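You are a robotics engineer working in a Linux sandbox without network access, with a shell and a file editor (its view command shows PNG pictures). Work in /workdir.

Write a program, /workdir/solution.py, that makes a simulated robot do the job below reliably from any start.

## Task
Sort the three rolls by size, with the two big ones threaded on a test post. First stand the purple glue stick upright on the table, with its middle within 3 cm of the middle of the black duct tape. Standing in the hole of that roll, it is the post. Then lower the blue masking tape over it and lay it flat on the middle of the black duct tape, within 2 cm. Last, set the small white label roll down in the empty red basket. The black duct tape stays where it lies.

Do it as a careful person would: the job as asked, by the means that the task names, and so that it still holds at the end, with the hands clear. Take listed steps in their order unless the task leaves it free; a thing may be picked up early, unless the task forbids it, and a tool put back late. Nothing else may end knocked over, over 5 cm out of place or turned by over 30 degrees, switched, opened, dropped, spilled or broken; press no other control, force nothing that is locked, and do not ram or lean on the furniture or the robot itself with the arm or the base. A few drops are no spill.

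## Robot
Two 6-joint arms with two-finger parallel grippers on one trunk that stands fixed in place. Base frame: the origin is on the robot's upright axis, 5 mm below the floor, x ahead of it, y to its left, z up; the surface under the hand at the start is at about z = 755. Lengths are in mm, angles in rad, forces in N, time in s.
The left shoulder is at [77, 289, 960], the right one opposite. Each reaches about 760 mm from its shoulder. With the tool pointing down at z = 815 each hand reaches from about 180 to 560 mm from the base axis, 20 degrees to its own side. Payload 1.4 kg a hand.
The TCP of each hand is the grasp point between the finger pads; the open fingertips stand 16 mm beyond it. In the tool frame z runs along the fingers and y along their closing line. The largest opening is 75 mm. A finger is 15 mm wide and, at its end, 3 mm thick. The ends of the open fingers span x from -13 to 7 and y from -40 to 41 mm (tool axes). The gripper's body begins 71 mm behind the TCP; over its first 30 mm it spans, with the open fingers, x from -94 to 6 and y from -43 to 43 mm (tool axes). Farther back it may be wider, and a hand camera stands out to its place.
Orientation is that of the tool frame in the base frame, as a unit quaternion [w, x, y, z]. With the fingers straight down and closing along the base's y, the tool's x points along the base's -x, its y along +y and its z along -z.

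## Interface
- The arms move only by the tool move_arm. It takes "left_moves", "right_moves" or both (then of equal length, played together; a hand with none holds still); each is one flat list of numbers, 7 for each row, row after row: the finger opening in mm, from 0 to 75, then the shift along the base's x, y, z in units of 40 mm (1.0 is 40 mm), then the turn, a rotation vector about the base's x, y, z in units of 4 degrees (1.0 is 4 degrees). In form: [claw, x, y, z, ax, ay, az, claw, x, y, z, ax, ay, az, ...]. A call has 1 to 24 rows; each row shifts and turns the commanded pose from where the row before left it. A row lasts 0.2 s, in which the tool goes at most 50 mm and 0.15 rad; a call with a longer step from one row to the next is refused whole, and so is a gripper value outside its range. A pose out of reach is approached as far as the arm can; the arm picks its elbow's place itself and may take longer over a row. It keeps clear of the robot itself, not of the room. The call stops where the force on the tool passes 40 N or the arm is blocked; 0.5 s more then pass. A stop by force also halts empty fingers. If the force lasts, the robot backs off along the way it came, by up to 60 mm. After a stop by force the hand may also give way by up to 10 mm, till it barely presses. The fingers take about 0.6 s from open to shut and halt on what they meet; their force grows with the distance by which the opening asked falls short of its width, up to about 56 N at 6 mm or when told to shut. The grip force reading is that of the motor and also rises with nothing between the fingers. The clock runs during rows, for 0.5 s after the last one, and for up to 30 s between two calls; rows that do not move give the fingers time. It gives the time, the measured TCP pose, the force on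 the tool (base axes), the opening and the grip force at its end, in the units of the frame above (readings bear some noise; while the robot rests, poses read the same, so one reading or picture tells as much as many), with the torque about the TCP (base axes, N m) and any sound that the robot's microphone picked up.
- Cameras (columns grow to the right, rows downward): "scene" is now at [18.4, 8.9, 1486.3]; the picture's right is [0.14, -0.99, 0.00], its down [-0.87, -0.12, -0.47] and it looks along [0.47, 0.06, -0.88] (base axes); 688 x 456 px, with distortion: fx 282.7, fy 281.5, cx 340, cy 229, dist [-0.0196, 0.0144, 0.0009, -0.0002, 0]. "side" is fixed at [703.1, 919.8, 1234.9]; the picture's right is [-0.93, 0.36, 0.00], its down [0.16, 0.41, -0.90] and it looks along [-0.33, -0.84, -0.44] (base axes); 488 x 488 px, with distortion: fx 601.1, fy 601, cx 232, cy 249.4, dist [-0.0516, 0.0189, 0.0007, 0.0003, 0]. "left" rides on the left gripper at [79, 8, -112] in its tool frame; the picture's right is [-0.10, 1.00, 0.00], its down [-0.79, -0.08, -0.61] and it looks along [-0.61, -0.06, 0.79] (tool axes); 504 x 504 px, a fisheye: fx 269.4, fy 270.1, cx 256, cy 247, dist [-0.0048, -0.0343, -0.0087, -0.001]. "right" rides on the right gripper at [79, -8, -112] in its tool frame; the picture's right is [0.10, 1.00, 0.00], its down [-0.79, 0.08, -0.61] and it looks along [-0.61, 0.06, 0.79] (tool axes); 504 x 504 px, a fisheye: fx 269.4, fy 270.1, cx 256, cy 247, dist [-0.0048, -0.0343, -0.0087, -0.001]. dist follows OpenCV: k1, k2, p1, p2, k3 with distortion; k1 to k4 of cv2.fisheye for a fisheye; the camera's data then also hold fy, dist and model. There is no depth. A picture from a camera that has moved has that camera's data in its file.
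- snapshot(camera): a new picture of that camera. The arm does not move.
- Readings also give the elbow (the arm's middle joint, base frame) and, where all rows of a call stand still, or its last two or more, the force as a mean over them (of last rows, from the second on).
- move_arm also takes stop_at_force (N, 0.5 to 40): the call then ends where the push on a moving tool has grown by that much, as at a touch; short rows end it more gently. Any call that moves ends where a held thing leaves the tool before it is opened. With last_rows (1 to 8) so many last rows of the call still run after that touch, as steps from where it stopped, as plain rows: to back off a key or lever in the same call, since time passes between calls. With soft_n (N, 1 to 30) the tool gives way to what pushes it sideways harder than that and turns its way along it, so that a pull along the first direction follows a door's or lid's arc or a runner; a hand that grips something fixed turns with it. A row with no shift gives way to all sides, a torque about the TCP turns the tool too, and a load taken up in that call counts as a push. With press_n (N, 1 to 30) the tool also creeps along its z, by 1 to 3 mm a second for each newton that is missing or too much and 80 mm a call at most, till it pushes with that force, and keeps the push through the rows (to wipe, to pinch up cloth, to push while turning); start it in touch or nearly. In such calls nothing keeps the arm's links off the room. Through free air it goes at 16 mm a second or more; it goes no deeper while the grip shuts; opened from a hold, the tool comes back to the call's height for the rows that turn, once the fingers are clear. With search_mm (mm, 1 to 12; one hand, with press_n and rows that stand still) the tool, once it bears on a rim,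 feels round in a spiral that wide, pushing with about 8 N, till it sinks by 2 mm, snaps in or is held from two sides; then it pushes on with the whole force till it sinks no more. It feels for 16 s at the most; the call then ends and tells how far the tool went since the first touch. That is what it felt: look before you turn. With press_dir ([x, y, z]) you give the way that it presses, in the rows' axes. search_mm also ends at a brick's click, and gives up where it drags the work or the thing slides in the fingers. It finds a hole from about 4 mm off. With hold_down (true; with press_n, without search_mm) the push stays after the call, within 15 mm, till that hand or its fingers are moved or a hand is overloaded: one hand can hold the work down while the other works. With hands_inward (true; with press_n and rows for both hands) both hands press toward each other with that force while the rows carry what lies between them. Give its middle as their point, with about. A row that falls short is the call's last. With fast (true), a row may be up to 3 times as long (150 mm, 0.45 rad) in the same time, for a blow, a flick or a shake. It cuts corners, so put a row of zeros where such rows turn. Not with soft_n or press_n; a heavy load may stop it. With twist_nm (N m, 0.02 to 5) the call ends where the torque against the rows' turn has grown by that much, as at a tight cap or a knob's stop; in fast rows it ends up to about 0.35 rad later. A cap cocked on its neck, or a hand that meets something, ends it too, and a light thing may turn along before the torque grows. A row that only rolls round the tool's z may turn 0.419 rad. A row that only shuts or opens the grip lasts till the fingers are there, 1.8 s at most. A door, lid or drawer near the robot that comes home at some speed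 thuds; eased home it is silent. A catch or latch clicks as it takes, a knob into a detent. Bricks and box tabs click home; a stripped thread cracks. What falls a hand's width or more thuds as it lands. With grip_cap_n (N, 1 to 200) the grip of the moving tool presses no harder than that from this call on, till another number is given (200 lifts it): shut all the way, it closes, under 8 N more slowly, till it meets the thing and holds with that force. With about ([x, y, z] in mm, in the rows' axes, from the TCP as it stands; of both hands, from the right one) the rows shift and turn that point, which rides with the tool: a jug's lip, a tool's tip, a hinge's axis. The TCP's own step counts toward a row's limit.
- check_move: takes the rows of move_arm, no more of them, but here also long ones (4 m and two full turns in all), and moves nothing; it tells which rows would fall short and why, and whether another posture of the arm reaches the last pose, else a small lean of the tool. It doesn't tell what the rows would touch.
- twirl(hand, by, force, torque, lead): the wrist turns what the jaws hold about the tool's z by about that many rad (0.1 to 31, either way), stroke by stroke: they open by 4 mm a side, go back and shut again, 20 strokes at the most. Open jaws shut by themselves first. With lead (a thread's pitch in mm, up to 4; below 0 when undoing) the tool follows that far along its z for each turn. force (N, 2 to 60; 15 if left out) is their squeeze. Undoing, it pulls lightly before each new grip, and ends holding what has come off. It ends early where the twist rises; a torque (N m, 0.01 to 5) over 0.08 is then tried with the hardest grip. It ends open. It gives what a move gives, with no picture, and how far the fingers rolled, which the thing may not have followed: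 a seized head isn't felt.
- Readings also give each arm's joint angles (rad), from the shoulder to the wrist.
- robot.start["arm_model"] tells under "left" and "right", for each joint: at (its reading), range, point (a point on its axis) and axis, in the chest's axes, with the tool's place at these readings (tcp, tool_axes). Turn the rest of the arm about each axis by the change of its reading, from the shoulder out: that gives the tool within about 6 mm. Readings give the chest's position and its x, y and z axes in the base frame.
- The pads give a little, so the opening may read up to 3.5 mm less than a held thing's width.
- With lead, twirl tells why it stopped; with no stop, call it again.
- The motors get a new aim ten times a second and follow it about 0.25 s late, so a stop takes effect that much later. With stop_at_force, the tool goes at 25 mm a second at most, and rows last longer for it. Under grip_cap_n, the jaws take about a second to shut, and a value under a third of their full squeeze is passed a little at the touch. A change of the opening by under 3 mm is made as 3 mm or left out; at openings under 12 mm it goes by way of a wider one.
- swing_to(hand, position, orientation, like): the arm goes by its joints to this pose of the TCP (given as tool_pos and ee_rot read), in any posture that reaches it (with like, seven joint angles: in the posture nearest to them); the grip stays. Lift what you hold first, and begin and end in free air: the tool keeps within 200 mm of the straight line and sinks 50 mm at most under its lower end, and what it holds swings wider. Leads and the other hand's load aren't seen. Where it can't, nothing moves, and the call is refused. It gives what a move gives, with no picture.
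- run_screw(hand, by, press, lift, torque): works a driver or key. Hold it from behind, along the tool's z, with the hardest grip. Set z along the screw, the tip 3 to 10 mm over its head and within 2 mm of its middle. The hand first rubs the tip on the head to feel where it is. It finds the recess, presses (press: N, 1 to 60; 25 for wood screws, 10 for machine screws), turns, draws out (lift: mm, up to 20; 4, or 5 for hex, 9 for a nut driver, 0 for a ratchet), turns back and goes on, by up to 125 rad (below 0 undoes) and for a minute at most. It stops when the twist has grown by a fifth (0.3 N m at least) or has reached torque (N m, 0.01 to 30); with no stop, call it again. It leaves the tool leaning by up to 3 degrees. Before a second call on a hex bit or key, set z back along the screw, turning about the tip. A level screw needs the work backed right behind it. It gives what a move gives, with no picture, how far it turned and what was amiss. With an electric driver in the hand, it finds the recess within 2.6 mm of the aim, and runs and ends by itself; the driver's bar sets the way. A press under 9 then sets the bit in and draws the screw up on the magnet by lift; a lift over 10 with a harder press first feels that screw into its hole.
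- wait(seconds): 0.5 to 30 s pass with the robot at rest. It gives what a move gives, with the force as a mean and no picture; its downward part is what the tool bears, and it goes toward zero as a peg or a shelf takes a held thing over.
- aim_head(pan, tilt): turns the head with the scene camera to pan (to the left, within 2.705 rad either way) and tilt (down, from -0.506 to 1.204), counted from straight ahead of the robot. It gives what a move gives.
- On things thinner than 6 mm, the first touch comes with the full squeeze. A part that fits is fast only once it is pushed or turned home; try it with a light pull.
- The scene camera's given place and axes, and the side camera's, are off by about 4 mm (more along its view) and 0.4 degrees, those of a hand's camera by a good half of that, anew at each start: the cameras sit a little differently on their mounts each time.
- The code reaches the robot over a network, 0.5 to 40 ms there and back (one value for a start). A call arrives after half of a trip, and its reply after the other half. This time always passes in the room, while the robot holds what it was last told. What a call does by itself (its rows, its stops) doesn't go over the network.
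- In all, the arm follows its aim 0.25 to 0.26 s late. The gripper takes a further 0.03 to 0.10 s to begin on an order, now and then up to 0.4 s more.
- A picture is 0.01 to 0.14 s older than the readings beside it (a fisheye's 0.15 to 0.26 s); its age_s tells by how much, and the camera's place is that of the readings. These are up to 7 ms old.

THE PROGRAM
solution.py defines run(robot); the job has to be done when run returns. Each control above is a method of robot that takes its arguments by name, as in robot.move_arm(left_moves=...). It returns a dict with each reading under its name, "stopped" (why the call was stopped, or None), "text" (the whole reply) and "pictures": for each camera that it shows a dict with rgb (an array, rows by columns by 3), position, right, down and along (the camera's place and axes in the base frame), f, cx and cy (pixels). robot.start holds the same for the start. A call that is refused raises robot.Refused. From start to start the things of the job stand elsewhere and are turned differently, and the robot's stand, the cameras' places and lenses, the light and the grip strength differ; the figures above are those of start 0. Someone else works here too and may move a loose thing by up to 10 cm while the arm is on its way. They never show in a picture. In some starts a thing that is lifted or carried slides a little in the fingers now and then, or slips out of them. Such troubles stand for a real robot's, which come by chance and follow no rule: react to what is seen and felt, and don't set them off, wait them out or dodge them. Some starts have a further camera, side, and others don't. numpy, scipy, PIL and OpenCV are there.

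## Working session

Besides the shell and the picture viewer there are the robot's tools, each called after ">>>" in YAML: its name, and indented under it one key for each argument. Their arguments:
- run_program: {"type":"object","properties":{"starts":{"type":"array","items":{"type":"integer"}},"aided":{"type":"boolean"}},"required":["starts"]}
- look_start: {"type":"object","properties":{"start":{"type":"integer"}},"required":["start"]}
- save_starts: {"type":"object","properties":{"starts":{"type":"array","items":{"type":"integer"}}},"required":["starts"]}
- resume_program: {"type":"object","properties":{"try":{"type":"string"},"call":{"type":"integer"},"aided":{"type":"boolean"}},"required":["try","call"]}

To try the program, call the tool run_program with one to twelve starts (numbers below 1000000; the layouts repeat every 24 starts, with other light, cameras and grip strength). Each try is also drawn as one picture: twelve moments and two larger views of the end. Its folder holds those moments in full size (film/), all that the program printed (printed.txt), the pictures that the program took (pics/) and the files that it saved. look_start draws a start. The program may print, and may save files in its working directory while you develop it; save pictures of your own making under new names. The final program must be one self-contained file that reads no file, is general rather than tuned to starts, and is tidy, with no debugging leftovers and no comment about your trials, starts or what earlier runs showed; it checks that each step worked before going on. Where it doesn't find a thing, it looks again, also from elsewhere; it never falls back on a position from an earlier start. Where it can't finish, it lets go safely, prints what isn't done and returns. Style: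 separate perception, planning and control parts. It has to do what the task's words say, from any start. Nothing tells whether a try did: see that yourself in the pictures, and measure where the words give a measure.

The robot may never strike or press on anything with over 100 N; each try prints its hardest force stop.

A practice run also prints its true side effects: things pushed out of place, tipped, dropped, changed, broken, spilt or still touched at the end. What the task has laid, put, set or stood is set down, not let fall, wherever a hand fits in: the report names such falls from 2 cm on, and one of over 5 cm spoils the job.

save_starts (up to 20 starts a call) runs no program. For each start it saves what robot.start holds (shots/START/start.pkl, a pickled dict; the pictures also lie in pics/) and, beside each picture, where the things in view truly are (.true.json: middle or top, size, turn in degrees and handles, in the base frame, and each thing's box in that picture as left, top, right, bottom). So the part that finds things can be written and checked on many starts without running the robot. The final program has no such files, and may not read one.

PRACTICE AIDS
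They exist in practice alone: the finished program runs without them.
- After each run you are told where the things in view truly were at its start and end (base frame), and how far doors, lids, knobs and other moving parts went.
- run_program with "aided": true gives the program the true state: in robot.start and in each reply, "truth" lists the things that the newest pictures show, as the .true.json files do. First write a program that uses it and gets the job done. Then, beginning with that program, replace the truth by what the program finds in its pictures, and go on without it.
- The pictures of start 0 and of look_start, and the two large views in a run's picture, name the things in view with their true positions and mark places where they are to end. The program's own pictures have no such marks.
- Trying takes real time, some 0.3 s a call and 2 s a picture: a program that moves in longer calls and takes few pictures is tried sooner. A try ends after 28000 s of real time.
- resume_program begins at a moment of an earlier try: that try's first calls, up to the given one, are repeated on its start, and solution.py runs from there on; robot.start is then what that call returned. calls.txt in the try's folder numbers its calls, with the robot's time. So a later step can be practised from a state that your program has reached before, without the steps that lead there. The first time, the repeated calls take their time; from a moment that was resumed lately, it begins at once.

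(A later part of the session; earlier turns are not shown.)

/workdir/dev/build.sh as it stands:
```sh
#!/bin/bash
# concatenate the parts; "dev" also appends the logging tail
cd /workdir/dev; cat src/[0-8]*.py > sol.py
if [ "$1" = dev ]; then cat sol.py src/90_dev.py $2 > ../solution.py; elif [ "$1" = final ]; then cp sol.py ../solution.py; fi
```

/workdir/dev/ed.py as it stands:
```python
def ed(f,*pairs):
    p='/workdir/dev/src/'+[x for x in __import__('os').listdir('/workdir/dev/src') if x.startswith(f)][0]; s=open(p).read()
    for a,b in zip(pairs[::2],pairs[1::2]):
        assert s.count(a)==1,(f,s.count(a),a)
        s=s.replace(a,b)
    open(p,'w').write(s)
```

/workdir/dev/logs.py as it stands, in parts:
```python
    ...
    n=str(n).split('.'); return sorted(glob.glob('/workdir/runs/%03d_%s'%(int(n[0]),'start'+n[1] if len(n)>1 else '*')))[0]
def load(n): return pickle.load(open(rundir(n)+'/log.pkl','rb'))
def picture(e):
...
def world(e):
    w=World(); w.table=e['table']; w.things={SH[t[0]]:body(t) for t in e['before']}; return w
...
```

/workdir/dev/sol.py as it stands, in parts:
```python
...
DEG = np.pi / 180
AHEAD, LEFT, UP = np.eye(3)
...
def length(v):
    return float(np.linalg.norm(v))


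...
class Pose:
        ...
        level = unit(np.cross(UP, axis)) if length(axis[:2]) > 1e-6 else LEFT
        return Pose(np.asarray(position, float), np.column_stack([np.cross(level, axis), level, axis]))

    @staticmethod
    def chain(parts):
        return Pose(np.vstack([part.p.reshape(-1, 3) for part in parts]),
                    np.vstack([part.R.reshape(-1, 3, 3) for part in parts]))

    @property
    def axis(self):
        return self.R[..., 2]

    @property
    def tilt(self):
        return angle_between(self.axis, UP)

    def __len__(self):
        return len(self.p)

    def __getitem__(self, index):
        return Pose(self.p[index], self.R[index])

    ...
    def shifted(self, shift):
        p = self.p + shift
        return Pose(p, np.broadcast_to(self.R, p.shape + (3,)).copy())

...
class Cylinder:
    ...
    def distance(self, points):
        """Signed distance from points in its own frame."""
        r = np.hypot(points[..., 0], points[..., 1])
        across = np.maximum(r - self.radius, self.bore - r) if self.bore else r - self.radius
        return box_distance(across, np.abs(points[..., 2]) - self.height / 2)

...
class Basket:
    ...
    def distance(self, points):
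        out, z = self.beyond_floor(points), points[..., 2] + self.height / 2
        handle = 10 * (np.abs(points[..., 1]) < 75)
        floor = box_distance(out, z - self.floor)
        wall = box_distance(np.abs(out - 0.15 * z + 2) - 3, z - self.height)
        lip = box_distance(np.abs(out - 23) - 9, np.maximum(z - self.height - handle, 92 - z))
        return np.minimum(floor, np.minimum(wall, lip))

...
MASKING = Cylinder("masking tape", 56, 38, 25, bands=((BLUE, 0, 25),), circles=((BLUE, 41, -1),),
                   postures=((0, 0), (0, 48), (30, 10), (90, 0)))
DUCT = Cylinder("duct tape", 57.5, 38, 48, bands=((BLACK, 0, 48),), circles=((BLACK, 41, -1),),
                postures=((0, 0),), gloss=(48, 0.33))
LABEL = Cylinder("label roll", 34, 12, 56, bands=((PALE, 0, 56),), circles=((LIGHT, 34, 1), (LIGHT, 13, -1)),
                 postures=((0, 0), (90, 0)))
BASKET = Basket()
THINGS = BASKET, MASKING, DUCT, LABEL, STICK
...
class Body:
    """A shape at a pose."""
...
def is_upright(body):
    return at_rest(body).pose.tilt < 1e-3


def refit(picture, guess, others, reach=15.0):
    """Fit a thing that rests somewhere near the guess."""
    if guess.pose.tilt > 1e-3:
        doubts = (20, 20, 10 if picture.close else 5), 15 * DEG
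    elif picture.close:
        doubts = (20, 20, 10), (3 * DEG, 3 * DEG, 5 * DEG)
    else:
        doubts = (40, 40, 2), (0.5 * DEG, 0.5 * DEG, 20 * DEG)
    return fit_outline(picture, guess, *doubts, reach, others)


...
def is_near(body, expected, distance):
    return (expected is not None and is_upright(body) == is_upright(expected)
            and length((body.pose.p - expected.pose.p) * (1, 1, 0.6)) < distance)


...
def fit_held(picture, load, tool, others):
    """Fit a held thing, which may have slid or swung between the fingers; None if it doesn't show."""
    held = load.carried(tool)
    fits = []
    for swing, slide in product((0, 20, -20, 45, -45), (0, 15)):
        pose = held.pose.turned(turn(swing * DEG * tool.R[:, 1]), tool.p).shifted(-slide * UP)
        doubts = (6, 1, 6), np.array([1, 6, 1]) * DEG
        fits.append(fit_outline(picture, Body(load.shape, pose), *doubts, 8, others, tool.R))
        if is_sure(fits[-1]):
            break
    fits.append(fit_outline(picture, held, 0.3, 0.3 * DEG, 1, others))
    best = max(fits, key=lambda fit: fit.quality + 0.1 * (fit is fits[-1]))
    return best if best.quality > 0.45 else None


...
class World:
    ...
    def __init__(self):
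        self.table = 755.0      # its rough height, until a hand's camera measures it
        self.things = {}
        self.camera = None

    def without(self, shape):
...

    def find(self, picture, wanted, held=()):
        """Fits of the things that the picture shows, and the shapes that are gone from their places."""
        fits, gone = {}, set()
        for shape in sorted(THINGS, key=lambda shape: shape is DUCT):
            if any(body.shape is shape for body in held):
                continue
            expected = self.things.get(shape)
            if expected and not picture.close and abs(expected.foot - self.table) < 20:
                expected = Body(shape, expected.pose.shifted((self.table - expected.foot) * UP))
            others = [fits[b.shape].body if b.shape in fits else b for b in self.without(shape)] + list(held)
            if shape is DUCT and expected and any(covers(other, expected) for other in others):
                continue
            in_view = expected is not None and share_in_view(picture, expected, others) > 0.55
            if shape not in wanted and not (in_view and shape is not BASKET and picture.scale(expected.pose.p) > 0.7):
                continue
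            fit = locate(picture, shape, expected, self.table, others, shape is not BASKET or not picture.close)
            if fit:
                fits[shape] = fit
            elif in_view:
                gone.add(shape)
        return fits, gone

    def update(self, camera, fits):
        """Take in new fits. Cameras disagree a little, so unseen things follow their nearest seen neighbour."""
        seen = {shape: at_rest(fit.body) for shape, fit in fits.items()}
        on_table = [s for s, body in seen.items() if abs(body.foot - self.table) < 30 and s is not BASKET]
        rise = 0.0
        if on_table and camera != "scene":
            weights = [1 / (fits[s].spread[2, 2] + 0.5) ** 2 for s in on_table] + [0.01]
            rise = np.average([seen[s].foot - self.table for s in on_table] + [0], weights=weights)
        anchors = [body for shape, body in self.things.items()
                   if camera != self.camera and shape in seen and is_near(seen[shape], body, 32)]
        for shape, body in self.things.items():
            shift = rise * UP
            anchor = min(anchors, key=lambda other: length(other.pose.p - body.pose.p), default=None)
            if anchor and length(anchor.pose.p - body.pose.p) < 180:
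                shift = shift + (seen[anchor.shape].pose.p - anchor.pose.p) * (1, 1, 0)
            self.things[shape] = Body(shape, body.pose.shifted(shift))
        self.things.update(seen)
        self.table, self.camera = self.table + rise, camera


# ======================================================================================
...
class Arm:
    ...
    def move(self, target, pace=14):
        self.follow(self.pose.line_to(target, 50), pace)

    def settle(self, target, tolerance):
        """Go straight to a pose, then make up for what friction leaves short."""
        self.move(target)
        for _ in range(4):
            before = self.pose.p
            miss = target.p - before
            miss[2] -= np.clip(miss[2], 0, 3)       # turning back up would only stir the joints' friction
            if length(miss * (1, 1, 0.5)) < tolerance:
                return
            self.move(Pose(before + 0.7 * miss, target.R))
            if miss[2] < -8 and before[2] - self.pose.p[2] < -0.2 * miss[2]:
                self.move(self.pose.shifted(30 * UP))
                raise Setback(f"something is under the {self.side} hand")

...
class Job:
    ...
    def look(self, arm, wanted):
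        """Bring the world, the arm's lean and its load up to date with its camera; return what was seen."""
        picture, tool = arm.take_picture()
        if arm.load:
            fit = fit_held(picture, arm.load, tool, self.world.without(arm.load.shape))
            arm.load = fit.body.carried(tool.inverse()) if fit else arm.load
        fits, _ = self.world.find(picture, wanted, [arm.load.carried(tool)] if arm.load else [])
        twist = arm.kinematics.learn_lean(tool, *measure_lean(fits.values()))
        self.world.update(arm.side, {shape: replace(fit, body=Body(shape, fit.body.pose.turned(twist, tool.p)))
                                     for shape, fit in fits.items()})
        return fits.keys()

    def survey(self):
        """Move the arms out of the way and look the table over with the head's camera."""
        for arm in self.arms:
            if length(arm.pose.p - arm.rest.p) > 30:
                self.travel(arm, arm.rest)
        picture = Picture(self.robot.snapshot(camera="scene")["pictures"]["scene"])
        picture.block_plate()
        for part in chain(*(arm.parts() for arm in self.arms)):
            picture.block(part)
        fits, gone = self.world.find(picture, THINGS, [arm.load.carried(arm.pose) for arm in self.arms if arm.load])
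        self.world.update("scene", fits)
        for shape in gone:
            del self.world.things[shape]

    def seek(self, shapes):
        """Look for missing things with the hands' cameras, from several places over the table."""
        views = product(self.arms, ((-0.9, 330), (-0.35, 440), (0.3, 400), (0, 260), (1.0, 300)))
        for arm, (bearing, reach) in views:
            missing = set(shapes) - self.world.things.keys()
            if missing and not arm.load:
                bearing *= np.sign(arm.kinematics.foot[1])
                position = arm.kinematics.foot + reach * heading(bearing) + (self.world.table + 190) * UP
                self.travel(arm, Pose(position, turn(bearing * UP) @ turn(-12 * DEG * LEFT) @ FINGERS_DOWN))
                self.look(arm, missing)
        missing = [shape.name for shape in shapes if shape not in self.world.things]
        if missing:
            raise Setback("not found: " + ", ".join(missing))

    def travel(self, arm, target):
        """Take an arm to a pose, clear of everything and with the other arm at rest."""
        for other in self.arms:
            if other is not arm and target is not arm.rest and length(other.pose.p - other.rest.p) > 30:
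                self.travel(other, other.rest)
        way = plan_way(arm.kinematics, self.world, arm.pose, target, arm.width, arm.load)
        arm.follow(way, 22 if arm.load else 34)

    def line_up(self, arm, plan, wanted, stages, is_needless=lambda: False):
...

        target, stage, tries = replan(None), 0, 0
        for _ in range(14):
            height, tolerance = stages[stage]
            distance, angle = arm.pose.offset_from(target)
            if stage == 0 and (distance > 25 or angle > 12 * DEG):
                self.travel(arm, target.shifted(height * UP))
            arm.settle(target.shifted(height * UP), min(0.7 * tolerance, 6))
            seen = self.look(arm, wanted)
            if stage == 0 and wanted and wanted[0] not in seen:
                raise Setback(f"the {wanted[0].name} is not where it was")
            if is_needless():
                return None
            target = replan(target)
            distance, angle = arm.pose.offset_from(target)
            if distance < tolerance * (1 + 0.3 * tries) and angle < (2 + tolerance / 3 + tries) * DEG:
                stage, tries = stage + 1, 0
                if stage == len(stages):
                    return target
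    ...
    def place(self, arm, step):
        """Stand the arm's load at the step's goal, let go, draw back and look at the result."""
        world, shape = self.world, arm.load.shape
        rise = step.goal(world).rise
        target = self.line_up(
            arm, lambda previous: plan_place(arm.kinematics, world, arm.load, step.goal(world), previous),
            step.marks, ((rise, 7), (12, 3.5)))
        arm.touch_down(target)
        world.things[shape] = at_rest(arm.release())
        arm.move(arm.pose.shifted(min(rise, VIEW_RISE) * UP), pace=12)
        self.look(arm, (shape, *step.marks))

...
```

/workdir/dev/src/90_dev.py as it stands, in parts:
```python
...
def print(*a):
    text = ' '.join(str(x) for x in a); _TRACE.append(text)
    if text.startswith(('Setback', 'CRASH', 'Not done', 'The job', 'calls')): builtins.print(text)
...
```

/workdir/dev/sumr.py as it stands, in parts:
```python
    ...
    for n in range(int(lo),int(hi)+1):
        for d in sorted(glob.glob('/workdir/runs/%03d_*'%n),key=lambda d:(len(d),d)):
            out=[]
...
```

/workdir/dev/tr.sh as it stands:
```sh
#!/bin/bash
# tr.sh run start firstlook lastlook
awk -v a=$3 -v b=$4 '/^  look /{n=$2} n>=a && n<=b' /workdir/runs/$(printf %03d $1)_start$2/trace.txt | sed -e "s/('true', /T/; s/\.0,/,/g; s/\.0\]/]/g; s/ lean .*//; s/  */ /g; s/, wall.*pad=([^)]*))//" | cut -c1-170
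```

```bash
cd /workdir/dev && python - <<'E'
from ed import ed
ed('20',
"""    if guess.pose.tilt > 1e-3:
        doubts""","""    if guess.shape is BASKET and picture.close:
        doubts = (3, 3, 1.5), 0.4 * DEG
    elif guess.pose.tilt > 1e-3:
        doubts""",
"""    best = max(fits, key=lambda fit: fit.quality + 0.1 * (fit is fits[-1]))
    return best if best.quality > 0.45 else None
""","""    best = max(fits, key=lambda fit: (fit.quality - 0.3 + 0.08 * (fit is fits[-1])) * fit.share)
    return best if best.quality > 0.45 and best.share > 0.4 else None
""",
"""        self.camera = None
""","""        self.basket = None      # as the head saw it last; a hand sees too little of it to track it alone
        self.camera = None
""",
"""    def find(self""","""    def expected(self, shape, picture):
        \"\"\"Where to look for a thing first. The head can't tell heights, so for it things stand on their ground.\"\"\"
        body = self.basket if shape is BASKET else self.things.get(shape)
        if body and is_upright(body) and (shape is BASKET or not picture.close):
            for rise in (self.table + foot - body.foot for tilt, foot in shape.postures if tilt == 0):
                if abs(rise) < 24:
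                    return Body(shape, body.pose.shifted(rise * UP))
        return body

    def find(self""",
"""            expected = self.things.get(shape)
            if expected and not picture.close and abs(expected.foot - self.table) < 20:
                expected = Body(shape, expected.pose.shifted((self.table - expected.foot) * UP))
""","""            expected = self.expected(shape, picture)
""",
"""        anchors = [body for shape, body in self.things.items()
                   if camera != self.camera and shape in seen and is_near(seen[shape], body, 32)]
""","""        anchors = [self.things[shape] for shape in (MASKING, DUCT, LABEL) if shape in seen
                   and is_near(seen[shape], self.things.get(shape), 32) and (camera != self.camera or shape is not handled)]
""",
"length(anchor.pose.p - body.pose.p) < 180:","body.distance(anchor.pose.p) < 140:",
"def update(self, camera, fits):","def update(self, camera, fits, handled=None):",
"""        self.things.update(seen)
""","""        self.things.update(seen)
        if camera == "scene":
            self.basket = seen.get(BASKET, self.basket)
""")
ed('40',"""        self.move(target)
        for _ in range(4):""","""        self.move(target)
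        lag = 0.0
        for _ in range(5):""",
"""            if miss[2] < -8 and before[2] - self.pose.p[2] < -0.2 * miss[2]:
""","""            lag = max(0.0, lag - 0.7 * miss[2] - (before[2] - self.pose.p[2]))
            if lag > 15 and self.pose.p[2] - target.p[2] > 6 and self.force[2] > 6:
""",
"""    @property
    def pose(self):""","""    @property
    def force(self):
        return np.array(self.reply[self.side + "_force"], float)

    @property
    def pose(self):""")
ed('50',"fits, _ = self.world.find(picture, wanted","fits, gone = self.world.find(picture, wanted",
"""                                     for shape, fit in fits.items()})
        return fits.keys()
""","""                                     for shape, fit in fits.items()}, wanted[0] if wanted else None)
        return fits.keys(), gone
""",
"self.look(arm, missing)","self.look(arm, tuple(missing))",
"""                self.travel(arm, arm.rest)
        picture =""","""                self.travel(arm, arm.rest)
        self.glance(THINGS)

    def glance(self, wanted):
        picture =""",
"self.world.find(picture, THINGS, [","self.world.find(picture, wanted, [",
"""            del self.world.things[shape]

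    def seek""","""            self.world.things.pop(shape, None)
        return fits.keys(), gone

    def seek""",
"""            seen = self.look(arm, wanted)
            if stage == 0 and wanted and wanted[0] not in seen:
""","""            seen, gone = self.glance(wanted) if wanted == (BASKET,) else self.look(arm, wanted)
            if wanted == (BASKET,) and not gone:
                self.look(arm, wanted)
            elif wanted and (wanted[0] in gone or stage == 0 and wanted[0] not in seen):
                arm.move(arm.pose.shifted((stages[0][0] - height) * UP))
""",
"step.marks, ((rise, 7), (12, 3.5)))","step.marks, ((rise, 10), (12, 7)) if shape is LABEL else ((rise, 7), (12, 3.5)))")
E
./build.sh dev
```

```text
(no output)
```

>>> run_program:
  starts: [6,7,8,9,10,11,12,13,14,15,16,17]
  aided: true

```text
start 6: the program ran to its end; ended at 138 s after 119 calls; force stops 0; side effects: none; picture: runs/008_start6/film.png
truly, at the start (base frame, mm): glue stick middle [483.0, -135.0, 784.0], turned -96.0 degrees; sorting table top [550.0, -99.0, 742.0], turned -96.0 degrees; masking tape middle [269.0, -106.0, 754.0], turned -124.0 degrees; duct tape middle [565.0, -244.0, 765.0], turned -96.0 degrees; spare label roll middle [374.0, 167.0, 769.0], turned 107.0 degrees; glue stick cap middle [483.0, -135.0, 822.0], turned -96.0 degrees; left drawer of the table middle [406.0, 217.0, 647.0], slid to 0.0 (shut 0.0, open 310.0)
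truly, at the end (base frame, mm): glue stick middle [567.0, -244.0, 784.0], turned -125.0 degrees; sorting table top [550.0, -99.0, 742.0], turned -96.0 degrees; masking tape middle [569.0, -249.0, 802.0], turned 177.0 degrees; duct tape middle [565.0, -244.0, 765.0], turned -96.0 degrees; spare label roll middle [627.0, 172.0, 773.0], turned 135.0 degrees; spare basket top [689.0, 67.0, 745.0], turned -95.0 degrees; glue stick cap middle [567.0, -244.0, 822.0], turned -125.0 degrees
truly, parts that move: left drawer of the table slides from 0 (shut) to 310 (open) mm: 0 at the start, 0 to 0 on the way, 0 at the end
Setback: the label roll is not where it was.
The job is done.
calls 119 looks 35 cpu 15

start 7: the program ran to its end; ended at 134 s after 116 calls; force stops 0; side effects: label roll is still touched; picture: runs/008_start7/film.png
truly, at the start (base frame, mm): glue stick middle [592.0, -20.0, 791.0], turned -87.0 degrees; sorting table top [522.0, -44.0, 749.0], turned -87.0 degrees; masking tape middle [306.0, 55.0, 762.0], turned -172.0 degrees; duct tape middle [435.0, -125.0, 773.0], turned -87.0 degrees; spare label roll middle [423.0, 276.0, 777.0], turned 171.0 degrees; spare basket top [683.0, 304.0, 753.0], turned 93.0 degrees; glue stick cap middle [592.0, -20.0, 829.0], turned -87.0 degrees; spare basket middle [683.0, 304.0, 809.0], turned 93.0 degrees
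truly, at the end (base frame, mm): glue stick middle [436.0, -125.0, 791.0], turned -87.0 degrees; sorting table top [522.0, -44.0, 749.0], turned -87.0 degrees; masking tape middle [440.0, -122.0, 810.0], turned 160.0 degrees; duct tape middle [435.0, -125.0, 773.0], turned -87.0 degrees; spare label roll middle [256.0, 432.0, 974.0], turned -175.0 degrees; spare basket top [683.0, 304.0, 753.0], turned 93.0 degrees; glue stick cap middle [436.0, -125.0, 829.0], turned -87.0 degrees
Setback: there is no room or reach for the hand.
Setback: there is no room or reach for the hand.
Setback: there is no room or reach for the hand.
Setback: there is no room or reach for the hand.
Setback: there is no room or reach for the hand.
Setback: there is no room or reach for the hand.
Setback: there is no room or reach for the hand.
Setback: there is no room or reach for the hand.
Setback: there is no room or reach for the hand.
Setback: there is no room or reach for the hand.
Setback: there is no room or reach for the hand.
Setback: there is no room or reach for the hand.
Setback: there is no room or reach for the hand.
Setback: there is no room or reach for the hand.
Not done: set the label roll in the basket.
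calls 116 looks 47 cpu 17

start 8: the program ran to its end; ended at 66 s after 64 calls; force stops 0; side effects: glue stick tipped; glue stick was dropped, not set down; picture: runs/008_start8/film.png
truly, at the start (base frame, mm): glue stick middle [563.0, -94.0, 786.0], turned -93.0 degrees; sorting table top [619.0, -202.0, 744.0], turned -93.0 degrees; masking tape middle [392.0, -33.0, 757.0], turned 88.0 degrees; duct tape middle [413.0, -258.0, 768.0], turned -93.0 degrees; spare label roll middle [292.0, 97.0, 772.0], turned 147.0 degrees; spare basket top [645.0, 262.0, 748.0], turned -28.0 degrees; glue stick cap middle [563.0, -94.0, 824.0], turned -93.0 degrees; left drawer of the table middle [462.0, 108.0, 649.0], slid to 0.0 (shut 0.0, open 310.0); right drawer of the table middle [427.0, -491.0, 649.0], slid to 0.0 (shut 0.0, open 310.0)
truly, at the end (base frame, mm): glue stick middle [280.0, -200.0, 757.0], turned 152.0 degrees; sorting table top [619.0, -202.0, 744.0], turned -93.0 degrees; masking tape middle [392.0, -33.0, 757.0], turned 88.0 degrees; duct tape middle [413.0, -258.0, 768.0], turned -93.0 degrees; spare label roll middle [292.0, 97.0, 772.0], turned 147.0 degrees; spare basket top [645.0, 262.0, 748.0], turned -28.0 degrees; glue stick cap middle [262.0, -233.0, 757.0], turned 152.0 degrees; right drawer of the table middle [427.0, -491.0, 649.0], slid to 0.0 (shut 0.0, open 310.0)
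truly, parts that move: left drawer of the table slides from 0 (shut) to 310 (open) mm: 0 at the start, 0 to 0 on the way, 0 at the end; right drawer of the table slides from 0 (shut) to 310 (open) mm: 0 at the start, 0 to 0 on the way, 0 at the end
Setback: the glue stick slipped out of the fingers.
Setback: no hand can take the glue stick.
Setback: no hand can take the glue stick.
Setback: no hand can take the glue stick.
Setback: no hand can take the glue stick.
Setback: no hand can take the glue stick.
Setback: no hand can take the glue stick.
Setback: no hand can take the glue stick.
Setback: no hand can take the glue stick.
Setback: no hand can take the glue stick.
Setback: no hand can take the glue stick.
Setback: no hand can take the glue stick.
Setback: no hand can take the glue stick.
Setback: no hand can take the glue stick.
Setback: no hand can take the glue stick.
Not done: stand the glue stick in the duct tape; lay the masking tape over the post; set the label roll in the basket.
calls 64 looks 28 cpu 9

start 9: the program ran to its end; ended at 134 s after 108 calls; force stops 0; side effects: none; picture: runs/008_start9/film.png
truly, at the start (base frame, mm): glue stick middle [448.0, -177.0, 790.0], turned -96.0 degrees; sorting table top [516.0, -123.0, 748.0], turned -96.0 degrees; masking tape middle [267.0, -146.0, 760.0], turned 97.0 degrees; duct tape middle [508.0, -295.0, 772.0], turned -96.0 degrees; spare label roll middle [260.0, 111.0, 776.0], turned 34.0 degrees; spare basket top [563.0, 162.0, 752.0], turned -72.0 degrees; glue stick cap middle [448.0, -177.0, 828.0], turned -96.0 degrees; spare basket middle [563.0, 162.0, 808.0], turned -72.0 degrees
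truly, at the end (base frame, mm): glue stick middle [510.0, -298.0, 790.0], turned -111.0 degrees; sorting table top [516.0, -123.0, 748.0], turned -96.0 degrees; masking tape middle [509.0, -292.0, 808.0], turned 162.0 degrees; duct tape middle [508.0, -295.0, 772.0], turned -96.0 degrees; spare label roll middle [529.0, 218.0, 780.0], turned 34.0 degrees; spare basket top [563.0, 162.0, 752.0], turned -72.0 degrees; glue stick cap middle [510.0, -298.0, 828.0], turned -111.0 degrees
Setback: the label roll is not where it was.
The job is done.
calls 108 looks 32 cpu 10

start 10: the program ran to its end; ended at 142 s after 115 calls; force stops 0; side effects: none; picture: runs/008_start10/film.png
truly, at the start (base frame, mm): glue stick middle [466.0, 42.0, 783.0], turned -95.0 degrees; sorting table top [513.0, -145.0, 741.0], turned -95.0 degrees; masking tape middle [259.0, 77.0, 753.0], turned -136.0 degrees; duct tape middle [329.0, -172.0, 765.0], turned -95.0 degrees; spare label roll middle [309.0, 360.0, 769.0], turned 67.0 degrees; spare basket top [592.0, 416.0, 745.0], turned 179.0 degrees; glue stick cap middle [466.0, 42.0, 821.0], turned -95.0 degrees; spare basket middle [592.0, 416.0, 801.0], turned 179.0 degrees
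truly, at the end (base frame, mm): glue stick middle [333.0, -173.0, 783.0], turned -110.0 degrees; sorting table top [513.0, -145.0, 741.0], turned -95.0 degrees; masking tape middle [338.0, -174.0, 801.0], turned 149.0 degrees; duct tape middle [329.0, -172.0, 765.0], turned -95.0 degrees; spare label roll middle [658.0, 415.0, 773.0], turned 75.0 degrees; spare basket top [599.0, 416.0, 745.0], turned 180.0 degrees; glue stick cap middle [333.0, -173.0, 821.0], turned -110.0 degrees; spare basket middle [599.0, 416.0, 801.0], turned 180.0 degrees
Setback: there is no room or reach for the hand.
The job is done.
calls 115 looks 36 cpu 14

start 11: the program ran to its end; ended at 118 s after 99 calls; force stops 0; side effects: none; picture: runs/008_start11/film.png
truly, at the start (base frame, mm): glue stick middle [516.0, -135.0, 794.0], turned -93.0 degrees; sorting table top [501.0, -154.0, 752.0], turned -93.0 degrees; masking tape middle [314.0, -115.0, 764.0], turned 39.0 degrees; duct tape middle [592.0, -310.0, 776.0], turned -93.0 degrees; spare label roll middle [299.0, 157.0, 780.0], turned 112.0 degrees; spare basket top [580.0, 161.0, 756.0], turned 168.0 degrees; glue stick cap middle [516.0, -135.0, 832.0], turned -93.0 degrees; spare basket middle [580.0, 161.0, 812.0], turned 168.0 degrees
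truly, at the end (base frame, mm): glue stick middle [598.0, -310.0, 794.0], turned -111.0 degrees; sorting table top [501.0, -154.0, 752.0], turned -93.0 degrees; masking tape middle [591.0, -313.0, 812.0], turned -66.0 degrees; duct tape middle [592.0, -310.0, 776.0], turned -93.0 degrees; spare label roll middle [517.0, 114.0, 784.0], turned 139.0 degrees; spare basket top [580.0, 161.0, 756.0], turned 168.0 degrees; glue stick cap middle [598.0, -310.0, 832.0], turned -111.0 degrees
The job is done.
calls 99 looks 28 cpu 7

start 12: the program ran to its end; ended at 147 s after 125 calls; force stops 0; side effects: none; picture: runs/008_start12/film.png
truly, at the start (base frame, mm): glue stick middle [461.0, -40.0, 785.0], turned -96.0 degrees; sorting table top [518.0, -99.0, 743.0], turned -96.0 degrees; masking tape middle [344.0, -29.0, 756.0], turned 70.0 degrees; duct tape middle [380.0, -231.0, 767.0], turned -96.0 degrees; spare label roll middle [320.0, 208.0, 771.0], turned -159.0 degrees; glue stick cap middle [461.0, -40.0, 823.0], turned -96.0 degrees; spare basket middle [627.0, 326.0, 803.0], turned 99.0 degrees
truly, at the end (base frame, mm): glue stick middle [370.0, -234.0, 785.0], turned -110.0 degrees; sorting table top [518.0, -99.0, 743.0], turned -96.0 degrees; masking tape middle [380.0, -235.0, 804.0], turned -33.0 degrees; duct tape middle [380.0, -231.0, 767.0], turned -96.0 degrees; spare label roll middle [679.0, 382.0, 775.0], turned 143.0 degrees; spare basket top [627.0, 326.0, 747.0], turned 99.0 degrees; glue stick cap middle [370.0, -234.0, 823.0], turned -110.0 degrees; spare basket middle [627.0, 326.0, 803.0], turned 99.0 degrees
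Setback: there is no room or reach for the hand.
The job is done.
calls 125 looks 40 cpu 13

start 13: the program ran to its end; ended at 190 s after 159 calls; force stops 0; side effects: none; picture: runs/008_start13/film.png
truly, at the start (base frame, mm): glue stick middle [551.0, 10.0, 796.0], turned -85.0 degrees; sorting table top [514.0, -13.0, 754.0], turned -85.0 degrees; masking tape middle [297.0, -56.0, 766.0], turned 71.0 degrees; duct tape middle [559.0, -90.0, 778.0], turned -85.0 degrees; spare label roll middle [359.0, 206.0, 782.0], turned 57.0 degrees; spare basket top [636.0, 349.0, 758.0], turned 87.0 degrees; glue stick cap middle [551.0, 10.0, 834.0], turned -85.0 degrees; spare basket middle [636.0, 349.0, 814.0], turned 87.0 degrees
truly, at the end (base frame, mm): glue stick middle [566.0, -89.0, 796.0], turned -123.0 degrees; sorting table top [514.0, -13.0, 754.0], turned -85.0 degrees; masking tape middle [563.0, -92.0, 814.0], turned 71.0 degrees; duct tape middle [559.0, -90.0, 778.0], turned -85.0 degrees; spare label roll middle [712.0, 336.0, 786.0], turned 51.0 degrees; spare basket top [636.0, 349.0, 758.0], turned 87.0 degrees; spare basket middle [636.0, 349.0, 814.0], turned 87.0 degrees
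Setback: the duct tape is not where it was.
Setback: the label roll is not where it was.
Setback: the label roll slipped out of the fingers.
The job is done.
calls 159 looks 49 cpu 19

start 14: the program ran to its end; ended at 128 s after 109 calls; force stops 0; side effects: none; picture: runs/008_start14/film.png
truly, at the start (base frame, mm): glue stick middle [430.0, 2.0, 800.0], turned -86.0 degrees; sorting table top [568.0, -10.0, 758.0], turned -86.0 degrees; masking tape middle [236.0, 64.0, 770.0], turned -89.0 degrees; duct tape middle [254.0, -109.0, 782.0], turned -86.0 degrees; spare label roll middle [246.0, 256.0, 786.0], turned -59.0 degrees; spare basket top [581.0, 348.0, 762.0], turned -143.0 degrees; glue stick cap middle [430.0, 2.0, 838.0], turned -86.0 degrees; right drawer of the table middle [413.0, -320.0, 663.0], slid to 0.0 (shut 0.0, open 310.0); spare basket middle [581.0, 348.0, 818.0], turned -143.0 degrees
truly, at the end (base frame, mm): glue stick middle [256.0, -109.0, 800.0], turned -86.0 degrees; sorting table top [568.0, -10.0, 758.0], turned -86.0 degrees; masking tape middle [257.0, -113.0, 818.0], turned -180.0 degrees; duct tape middle [254.0, -109.0, 782.0], turned -86.0 degrees; spare label roll middle [623.0, 379.0, 790.0], turned -88.0 degrees; spare basket top [581.0, 348.0, 762.0], turned -143.0 degrees; glue stick cap middle [256.0, -109.0, 838.0], turned -86.0 degrees; spare basket middle [581.0, 348.0, 818.0], turned -143.0 degrees; right drawer of the table middle [413.0, -320.0, 663.0], slid to 0.0 (shut 0.0, open 310.0)
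truly, parts that move: right drawer of the table slides from 0 (shut) to 310 (open) mm: 0 at the start, 0 to 0 on the way, 0 at the end; left drawer of the table slides from 0 (shut) to 310 (open) mm: 0 at the start, 0 to 0 on the way, 0 at the end
Setback: the label roll is not where it was.
The job is done.
calls 109 looks 31 cpu 12

start 15: the program ran to its end; ended at 124 s after 103 calls; force stops 0; side effects: none; picture: runs/008_start15/film.png
truly, at the start (base frame, mm): glue stick middle [481.0, -117.0, 790.0], turned -86.0 degrees; sorting table top [540.0, -65.0, 748.0], turned -86.0 degrees; masking tape middle [285.0, -90.0, 760.0], turned -61.0 degrees; duct tape middle [352.0, -261.0, 772.0], turned -86.0 degrees; spare label roll middle [245.0, 72.0, 776.0], turned 27.0 degrees; spare basket top [670.0, 182.0, 752.0], turned -28.0 degrees; glue stick cap middle [481.0, -117.0, 828.0], turned -86.0 degrees
truly, at the end (base frame, mm): glue stick middle [352.0, -263.0, 790.0], turned -117.0 degrees; sorting table top [540.0, -65.0, 748.0], turned -86.0 degrees; masking tape middle [350.0, -264.0, 808.0], turned -72.0 degrees; duct tape middle [352.0, -261.0, 772.0], turned -86.0 degrees; spare label roll middle [569.0, 239.0, 780.0], turned 160.0 degrees; spare basket top [670.0, 182.0, 752.0], turned -28.0 degrees; glue stick cap middle [352.0, -263.0, 828.0], turned -117.0 degrees
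The job is done.
calls 103 looks 30 cpu 10

start 16: the program ran to its end; ended at 140 s after 119 calls; force stops 0; side effects: none; picture: runs/008_start16/film.png
truly, at the start (base frame, mm): glue stick middle [510.0, -135.0, 795.0], turned -85.0 degrees; sorting table top [568.0, -85.0, 753.0], turned -85.0 degrees; masking tape middle [366.0, -138.0, 765.0], turned -70.0 degrees; duct tape middle [431.0, -286.0, 777.0], turned -85.0 degrees; spare label roll middle [323.0, 10.0, 781.0], turned 117.0 degrees; glue stick cap middle [510.0, -135.0, 833.0], turned -85.0 degrees; spare basket middle [650.0, 178.0, 813.0], turned -160.0 degrees
truly, at the end (base frame, mm): glue stick middle [431.0, -287.0, 795.0], turned -99.0 degrees; sorting table top [568.0, -85.0, 753.0], turned -85.0 degrees; masking tape middle [429.0, -285.0, 813.0], turned -139.0 degrees; duct tape middle [431.0, -286.0, 777.0], turned -85.0 degrees; spare label roll middle [619.0, 105.0, 785.0], turned 128.0 degrees; spare basket top [650.0, 178.0, 757.0], turned -160.0 degrees; glue stick cap middle [431.0, -287.0, 833.0], turned -99.0 degrees; right drawer of the table middle [422.0, -400.0, 658.0], slid to 0.0 (shut 0.0, open 310.0)
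truly, parts that move: right drawer of the table slides from 0 (shut) to 310 (open) mm: 0 at the start, 0 to 0 on the way, 0 at the end
Setback: the duct tape is not where it was.
The job is done.
calls 119 looks 34 cpu 11

start 17: the program ran to its end; ended at 147 s after 122 calls; force stops 0; side effects: none; picture: runs/008_start17/film.png
truly, at the start (base frame, mm): glue stick middle [445.0, 63.0, 785.0], turned -96.0 degrees; sorting table top [490.0, -126.0, 743.0], turned -96.0 degrees; masking tape middle [253.0, -46.0, 755.0], turned -98.0 degrees; duct tape middle [392.0, -81.0, 767.0], turned -96.0 degrees; spare label roll middle [329.0, 275.0, 771.0], turned -88.0 degrees; spare basket top [650.0, 352.0, 747.0], turned 138.0 degrees; glue stick cap middle [445.0, 63.0, 823.0], turned -96.0 degrees; spare basket middle [650.0, 352.0, 803.0], turned 138.0 degrees
truly, at the end (base frame, mm): glue stick middle [396.0, -79.0, 785.0], turned -111.0 degrees; sorting table top [490.0, -126.0, 743.0], turned -96.0 degrees; masking tape middle [391.0, -80.0, 803.0], turned 156.0 degrees; duct tape middle [392.0, -81.0, 767.0], turned -96.0 degrees; spare label roll middle [651.0, 438.0, 775.0], turned -120.0 degrees; spare basket top [650.0, 352.0, 747.0], turned 138.0 degrees; glue stick cap middle [396.0, -79.0, 823.0], turned -111.0 degrees
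Setback: something is under the label roll.
The job is done.
calls 122 looks 37 cpu 12
```

```bash
cd /workdir/dev; python sumr.py 8; cat > moved.py <<'E'
from logs import *
for n in sys.argv[1:]:
  for d in sorted(glob.glob('/workdir/runs/%03d_*'%int(n)),key=lambda d:(len(d),d)):
    L=pickle.load(open(d+'/log.pkl','rb')); last={}; held=set(); out=[]
    for i,e in enumerate(L):
        held|={t[0] for t in e['held']}
        for t in e['truth'] or []:
            if 'centre' not in t or 'cap' in t['name']: continue
            nm=t['name'].replace('spare ',''); c=np.array(t['centre'])
            if nm in last and nm not in held and length(c-last[nm])>3: out.append('%s@%d(%s) %s'%(nm,i,e['cam'],c-last[nm]))
            last[nm]=c
            if nm not in {t[0] for t in e['held']}: held.discard(nm)
    print(d.split('/')[-1],*out)
E
python moved.py 7 8
```

```text
008_start6 r20:glue G slid(5.8,1.8) R r20:mask G R l36:labe look20:GONE ['basket'] look21:GONE ['label roll'] <Setback: the label roll is not where it was.> l36:labe G look28:GONE ['basket'] R <The job is done.> <calls 119 looks 35 cpu 15>
008_start7 r40:glue G R r10:mask G R l36:labe G slid(17.0,21.0) NOFITx4 slid(17.2,16.4) <Setback: there is no room or reach for the hand.>x14 <Not done: set the label roll in the basket.> <calls 116 looks 47 cpu 17>
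008_start8 r30:glue G R r10:glue G <Setback: the glue stick slipped out of the fingers.> <Setback: no hand can take the glue stick.>x14 <Not done: stand the glue stick in the duct tape; lay the masking tape over the post; set the label roll in the basket.> <calls 64 looks 28 cpu 9>
008_start9 r10:glue G R r10:mask G slid(18.6,1.4) R l28:labe look19:GONE ['label roll'] <Setback: the label roll is not where it was.> l10:labe G look27:GONE ['basket'] R <The job is done.> <calls 108 looks 32 cpu 10>
008_start10 r20:glue G slid(7.0,1.5) R r10:mask G R l28:labe <Setback: there is no room or reach for the hand.> l44:labe look22:GONE ['basket'] G R <The job is done.> <calls 115 looks 36 cpu 14>
008_start11 r30:glue G R r20:mask G R l28:labe G slid(16.6,1.3) slid(5.7,1.8) R <The job is done.> <calls 99 looks 28 cpu 7>
008_start12 r10:glue G slid(6.1,11.6) R r10:mask G R l44:labe <Setback: there is no room or reach for the hand.> l44:labe look28:GONE ['basket'] G !! 96 left hand out of reach, approached R <The job is done.> <calls 125 looks 40 cpu 13>
008_start13 r40:glue look1:GONE ['label roll'] G slid(14.4,3.6) R r10:mask G look16:GONE ['duct tape'] <Setback: the duct tape is not where it was.> R l20:labe look24:GONE ['label roll'] <Setback: the label roll is not where it was.> l44:labe look26:GONE ['basket'] G <Setback: the label roll slipped out of the fingers.> l44:labe G R <The job is done.> <calls 159 looks 49 cpu 19>
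008_start14 r10:glue G slid(6.5,1.6) R r10:mask G R l0:labe look19:GONE ['label roll'] <Setback: the label roll is not where it was.> l36:labe look21:GONE ['basket'] G R <The job is done.> <calls 109 looks 31 cpu 12>
008_start15 r10:glue G R r0:mask G slid(4.4,0.6) R l20:labe G NOFIT R <The job is done.> <calls 103 looks 30 cpu 10>
008_start16 r10:glue G R r10:mask G look15:GONE ['duct tape'] <Setback: the duct tape is not where it was.> R l44:labe G R <The job is done.> <calls 119 looks 34 cpu 11>
008_start17 r20:glue G slid(5.6,1.4) R r10:mask G R l44:labe look18:GONE ['basket'] G <Setback: something is under the label roll.> R <The job is done.> <calls 122 looks 37 cpu 12>
007_start0 label roll@22(left) [-5.  0.  0.]
007_start1
007_start2
007_start3
007_start4 label roll@18(left) [ 36. -80.   0.]
007_start5 label roll@24(left) [86. 11.  0.]
008_start6 label roll@21(left) [ 39. -62.   0.]
008_start7
008_start8
008_start9 label roll@19(left) [-16. -51.   0.] label roll@20(scene) [-13. -41.   0.]
008_start10 label roll@20(left) [63. 58.  0.] label roll@25(left) [5. 0. 0.] basket@26(left) [5. 0. 0.]
008_start11
008_start12
008_start13 label roll@24(left) [ 49. -38.   0.]
008_start14 label roll@19(left) [ 90. -24.   0.]
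008_start15 label roll@19(left) [-17. -86.   0.]
008_start16
008_start17
```

```bash
cd /workdir/dev && ./tr.sh 8 8 6 14 | grep -v -E "touch_down|basket|maskin|label"; python logs.py 8.8:8:glue 8.8:9:glue 8.8:10:glue 8.8:14:glue:300 8.7:23:label 8.7:24:label 8.7:25:label 8.7:26:label 8.13:16:duct:200 8.16:15:duct:200 8.12:4:glue 8.13:4:glue
```

```text
 look 6 call 21 right table 745.8 0.0s 
 glue s [370.1 -180.0 856.6] ax [-0.6 -0.4] q0.62 s1.00 held T[373, -178, 851], 1)
 r settle call 22 to [366.6 -180.7 821.2] by [0.1 -0.2 -55.2] err [1.0 0.7 3] [0.1 -0.7 0] F [0.2, -0.2, 1.2] w 23.7
 in hand [6.8 -0.2 18.9] [-28.6 -0.1 -49.7] change 0.1 mm 0.2 deg
 look 7 call 23 right table 741.0 0.1s 
 glue s [371.3 -178.9 804.7] ax [-0.8 -0.4] q0.64 s1.00 held T[374, -177, 799], 0)
RELEASE right
 r place call 33 to [366.1 -180.6 867.2] by [0.0 0.0 60] err [-5.4 -2.7 -10.1] [-0.5 1.6 -0.1] F [0.2, -0.1, -2.4] w 47.7
 look 8 call 34 right table 741.2 0.1s 
 glue s [377.4 -177.6 790.7] ax [-1.2 0] q0.88 s1.00 T[377, -175, 786], 0)
 r survey call 35 to [250.0 -450.0 990] by [-110.7 -266.7 132.9] err [1.6 1.8 3.5] [-0.9 -0.1 -0.2] F [-1.7, 3.2, -2.5] w 47.7
 look 9 call 36 scene table 741.9 0.3s 
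 glue s [383.7 -160.5 790.4] ax [0.0 -0] q0.81 s1.00 T[377, -175, 786], 0)
 duct t [419.3 -242.0 765.5] ax [-0.1 0] q1.00 s0.95 T[413, -258, 768], 0)
PICK ('right', Grasp(pitch=10, level=70, 'stand the glue stick in the duct tape')
 r line_up call 37 to [380.6 -158.7 890.3] by [129.0 289.5 -103.2] err [0.9 -1.2 4.5] [2.1 -1.2 0.6] F [-1.2, -1, 1.1] w 59.7
 r settle call 38 to [380.6 -158.7 890.3] by [-0.9 1.2 -4.5] err [-1.5 -0.9 -2.5] [-0.2 -0.1 -0.2] F [-5.8, -4.1, -1.8] w 59.7
 look 10 call 39 right table 741.9 0.1s 
 glue s [375.1 -175.9 795.6] ax [-0.2 0.4] q0.91 s1.00 T[377, -175, 786], 0)
 duct t [412.3 -259.1 768.7] ax [0.4 0.2] q0.98 s0.77 T[413, -258, 768], 0)
 r settle call 40 to [372.4 -174.0 871.1] by [-6.7 -14.4 -16.7] err [0.4 2.7 -2.1] [-0.4 0.4 -0.5] F [1.9, 2.1, -0.9] w 59.7
 r settle call 41 to [372.5 -173.2 869] by [-0.3 -1.9 0] err [0.8 -0.5 -0.9] [-0.2 0.3 0] F [5.9, 2.3, 0] w 59.7
 look 11 call 42 right table 745.2 0.1s 
 glue s [375.5 -175.8 795.2] ax [-0.7 -0.3] q0.91 s1.00 T[377, -175, 786], 0)
 duct t [413.4 -258.5 767.5] ax [0.1 -0.5] q0.99 s0.74 T[413, -258, 768], 0)
 r settle call 43 to [372.4 -174.6 820.2] by [-0.9 -0.9 -47.9] err [1.5 0.6 6.6] [0.2 -1.1 0] F [-0.3, 0.6, 1.4] w 59.7
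 r settle call 44 to [372.9 -174.4 822.1] by [-1.0 -0.4 -4.7] err [-1.0 -0.9 -1.4] [0.0 0.0 -0.1] F [2.2, 1.4, 0.5] w 59.7
 look 12 call 45 right table 744.9 0.1s 
 glue s [375.9 -176.8 793] ax [-0.5 0.6] q0.77 s1.00 T[377, -175, 786], 0)
 duct t [412.7 -259.4 767.8] ax [0.1 -0] q0.99 s0.57 T[413, -258, 768], 0)
GRIP right
 r new call 47 to [371.0 -174.7 858.2] by [0.0 0.0 38.5] err [-3.1 -1.5 -8.6] [-0.4 1.1 0.1] F [0.1, 0.3, -2.2] w 24.3
 in hand [-0.9 0.2 27.3] [-9.5 -0.0 -56.5] change 0.5 mm 0.2 deg
 look 13 call 48 right table 744.2 0.1s 
 duct t [413.0 -259.1 769.1] ax [-0.2 -0] q0.99 s0.52 T[413, -258, 768], 0)
 glue s [372.4 -178.9 822.8] ax [0.9 0.3] q0.67 s0.96 held T[373, -177, 816], 1)
PLACE ('right', 'stand the glue stick in the duct tape', 24.3, 22.9)
 r line_up call 49 to [407.5 -259.3 896.4] by [39.6 -83.1 46.8] err [-30.6 66.1 15.3] [-0.7 0.9 -23.1] F [1.1, 0.5, -0.3] w 6.9
Setback: the glue stick slipped out of the fingers.
 r survey call 50 to [250.0 -450.0 990] by [-126.9 -256.8 78.3] err [0.1 -0.3 -3.6] [-1.3 2.3 -0.3] F [0.2, 1.4, -2.5] w 0.0
 look 14 call 51 scene table 744.8 0.5s 
 glue s [282.5 -190.4 756.4] ax [-25.4 -51.2] q0.98 s1.00 T[280, -200, 757], 90)
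 duct t [418.0 -241.4 768.2] ax [-0.1 0] q1.00 s1.00 T[413, -258, 768], 0)
Setback: no hand can take the glue stick.
```

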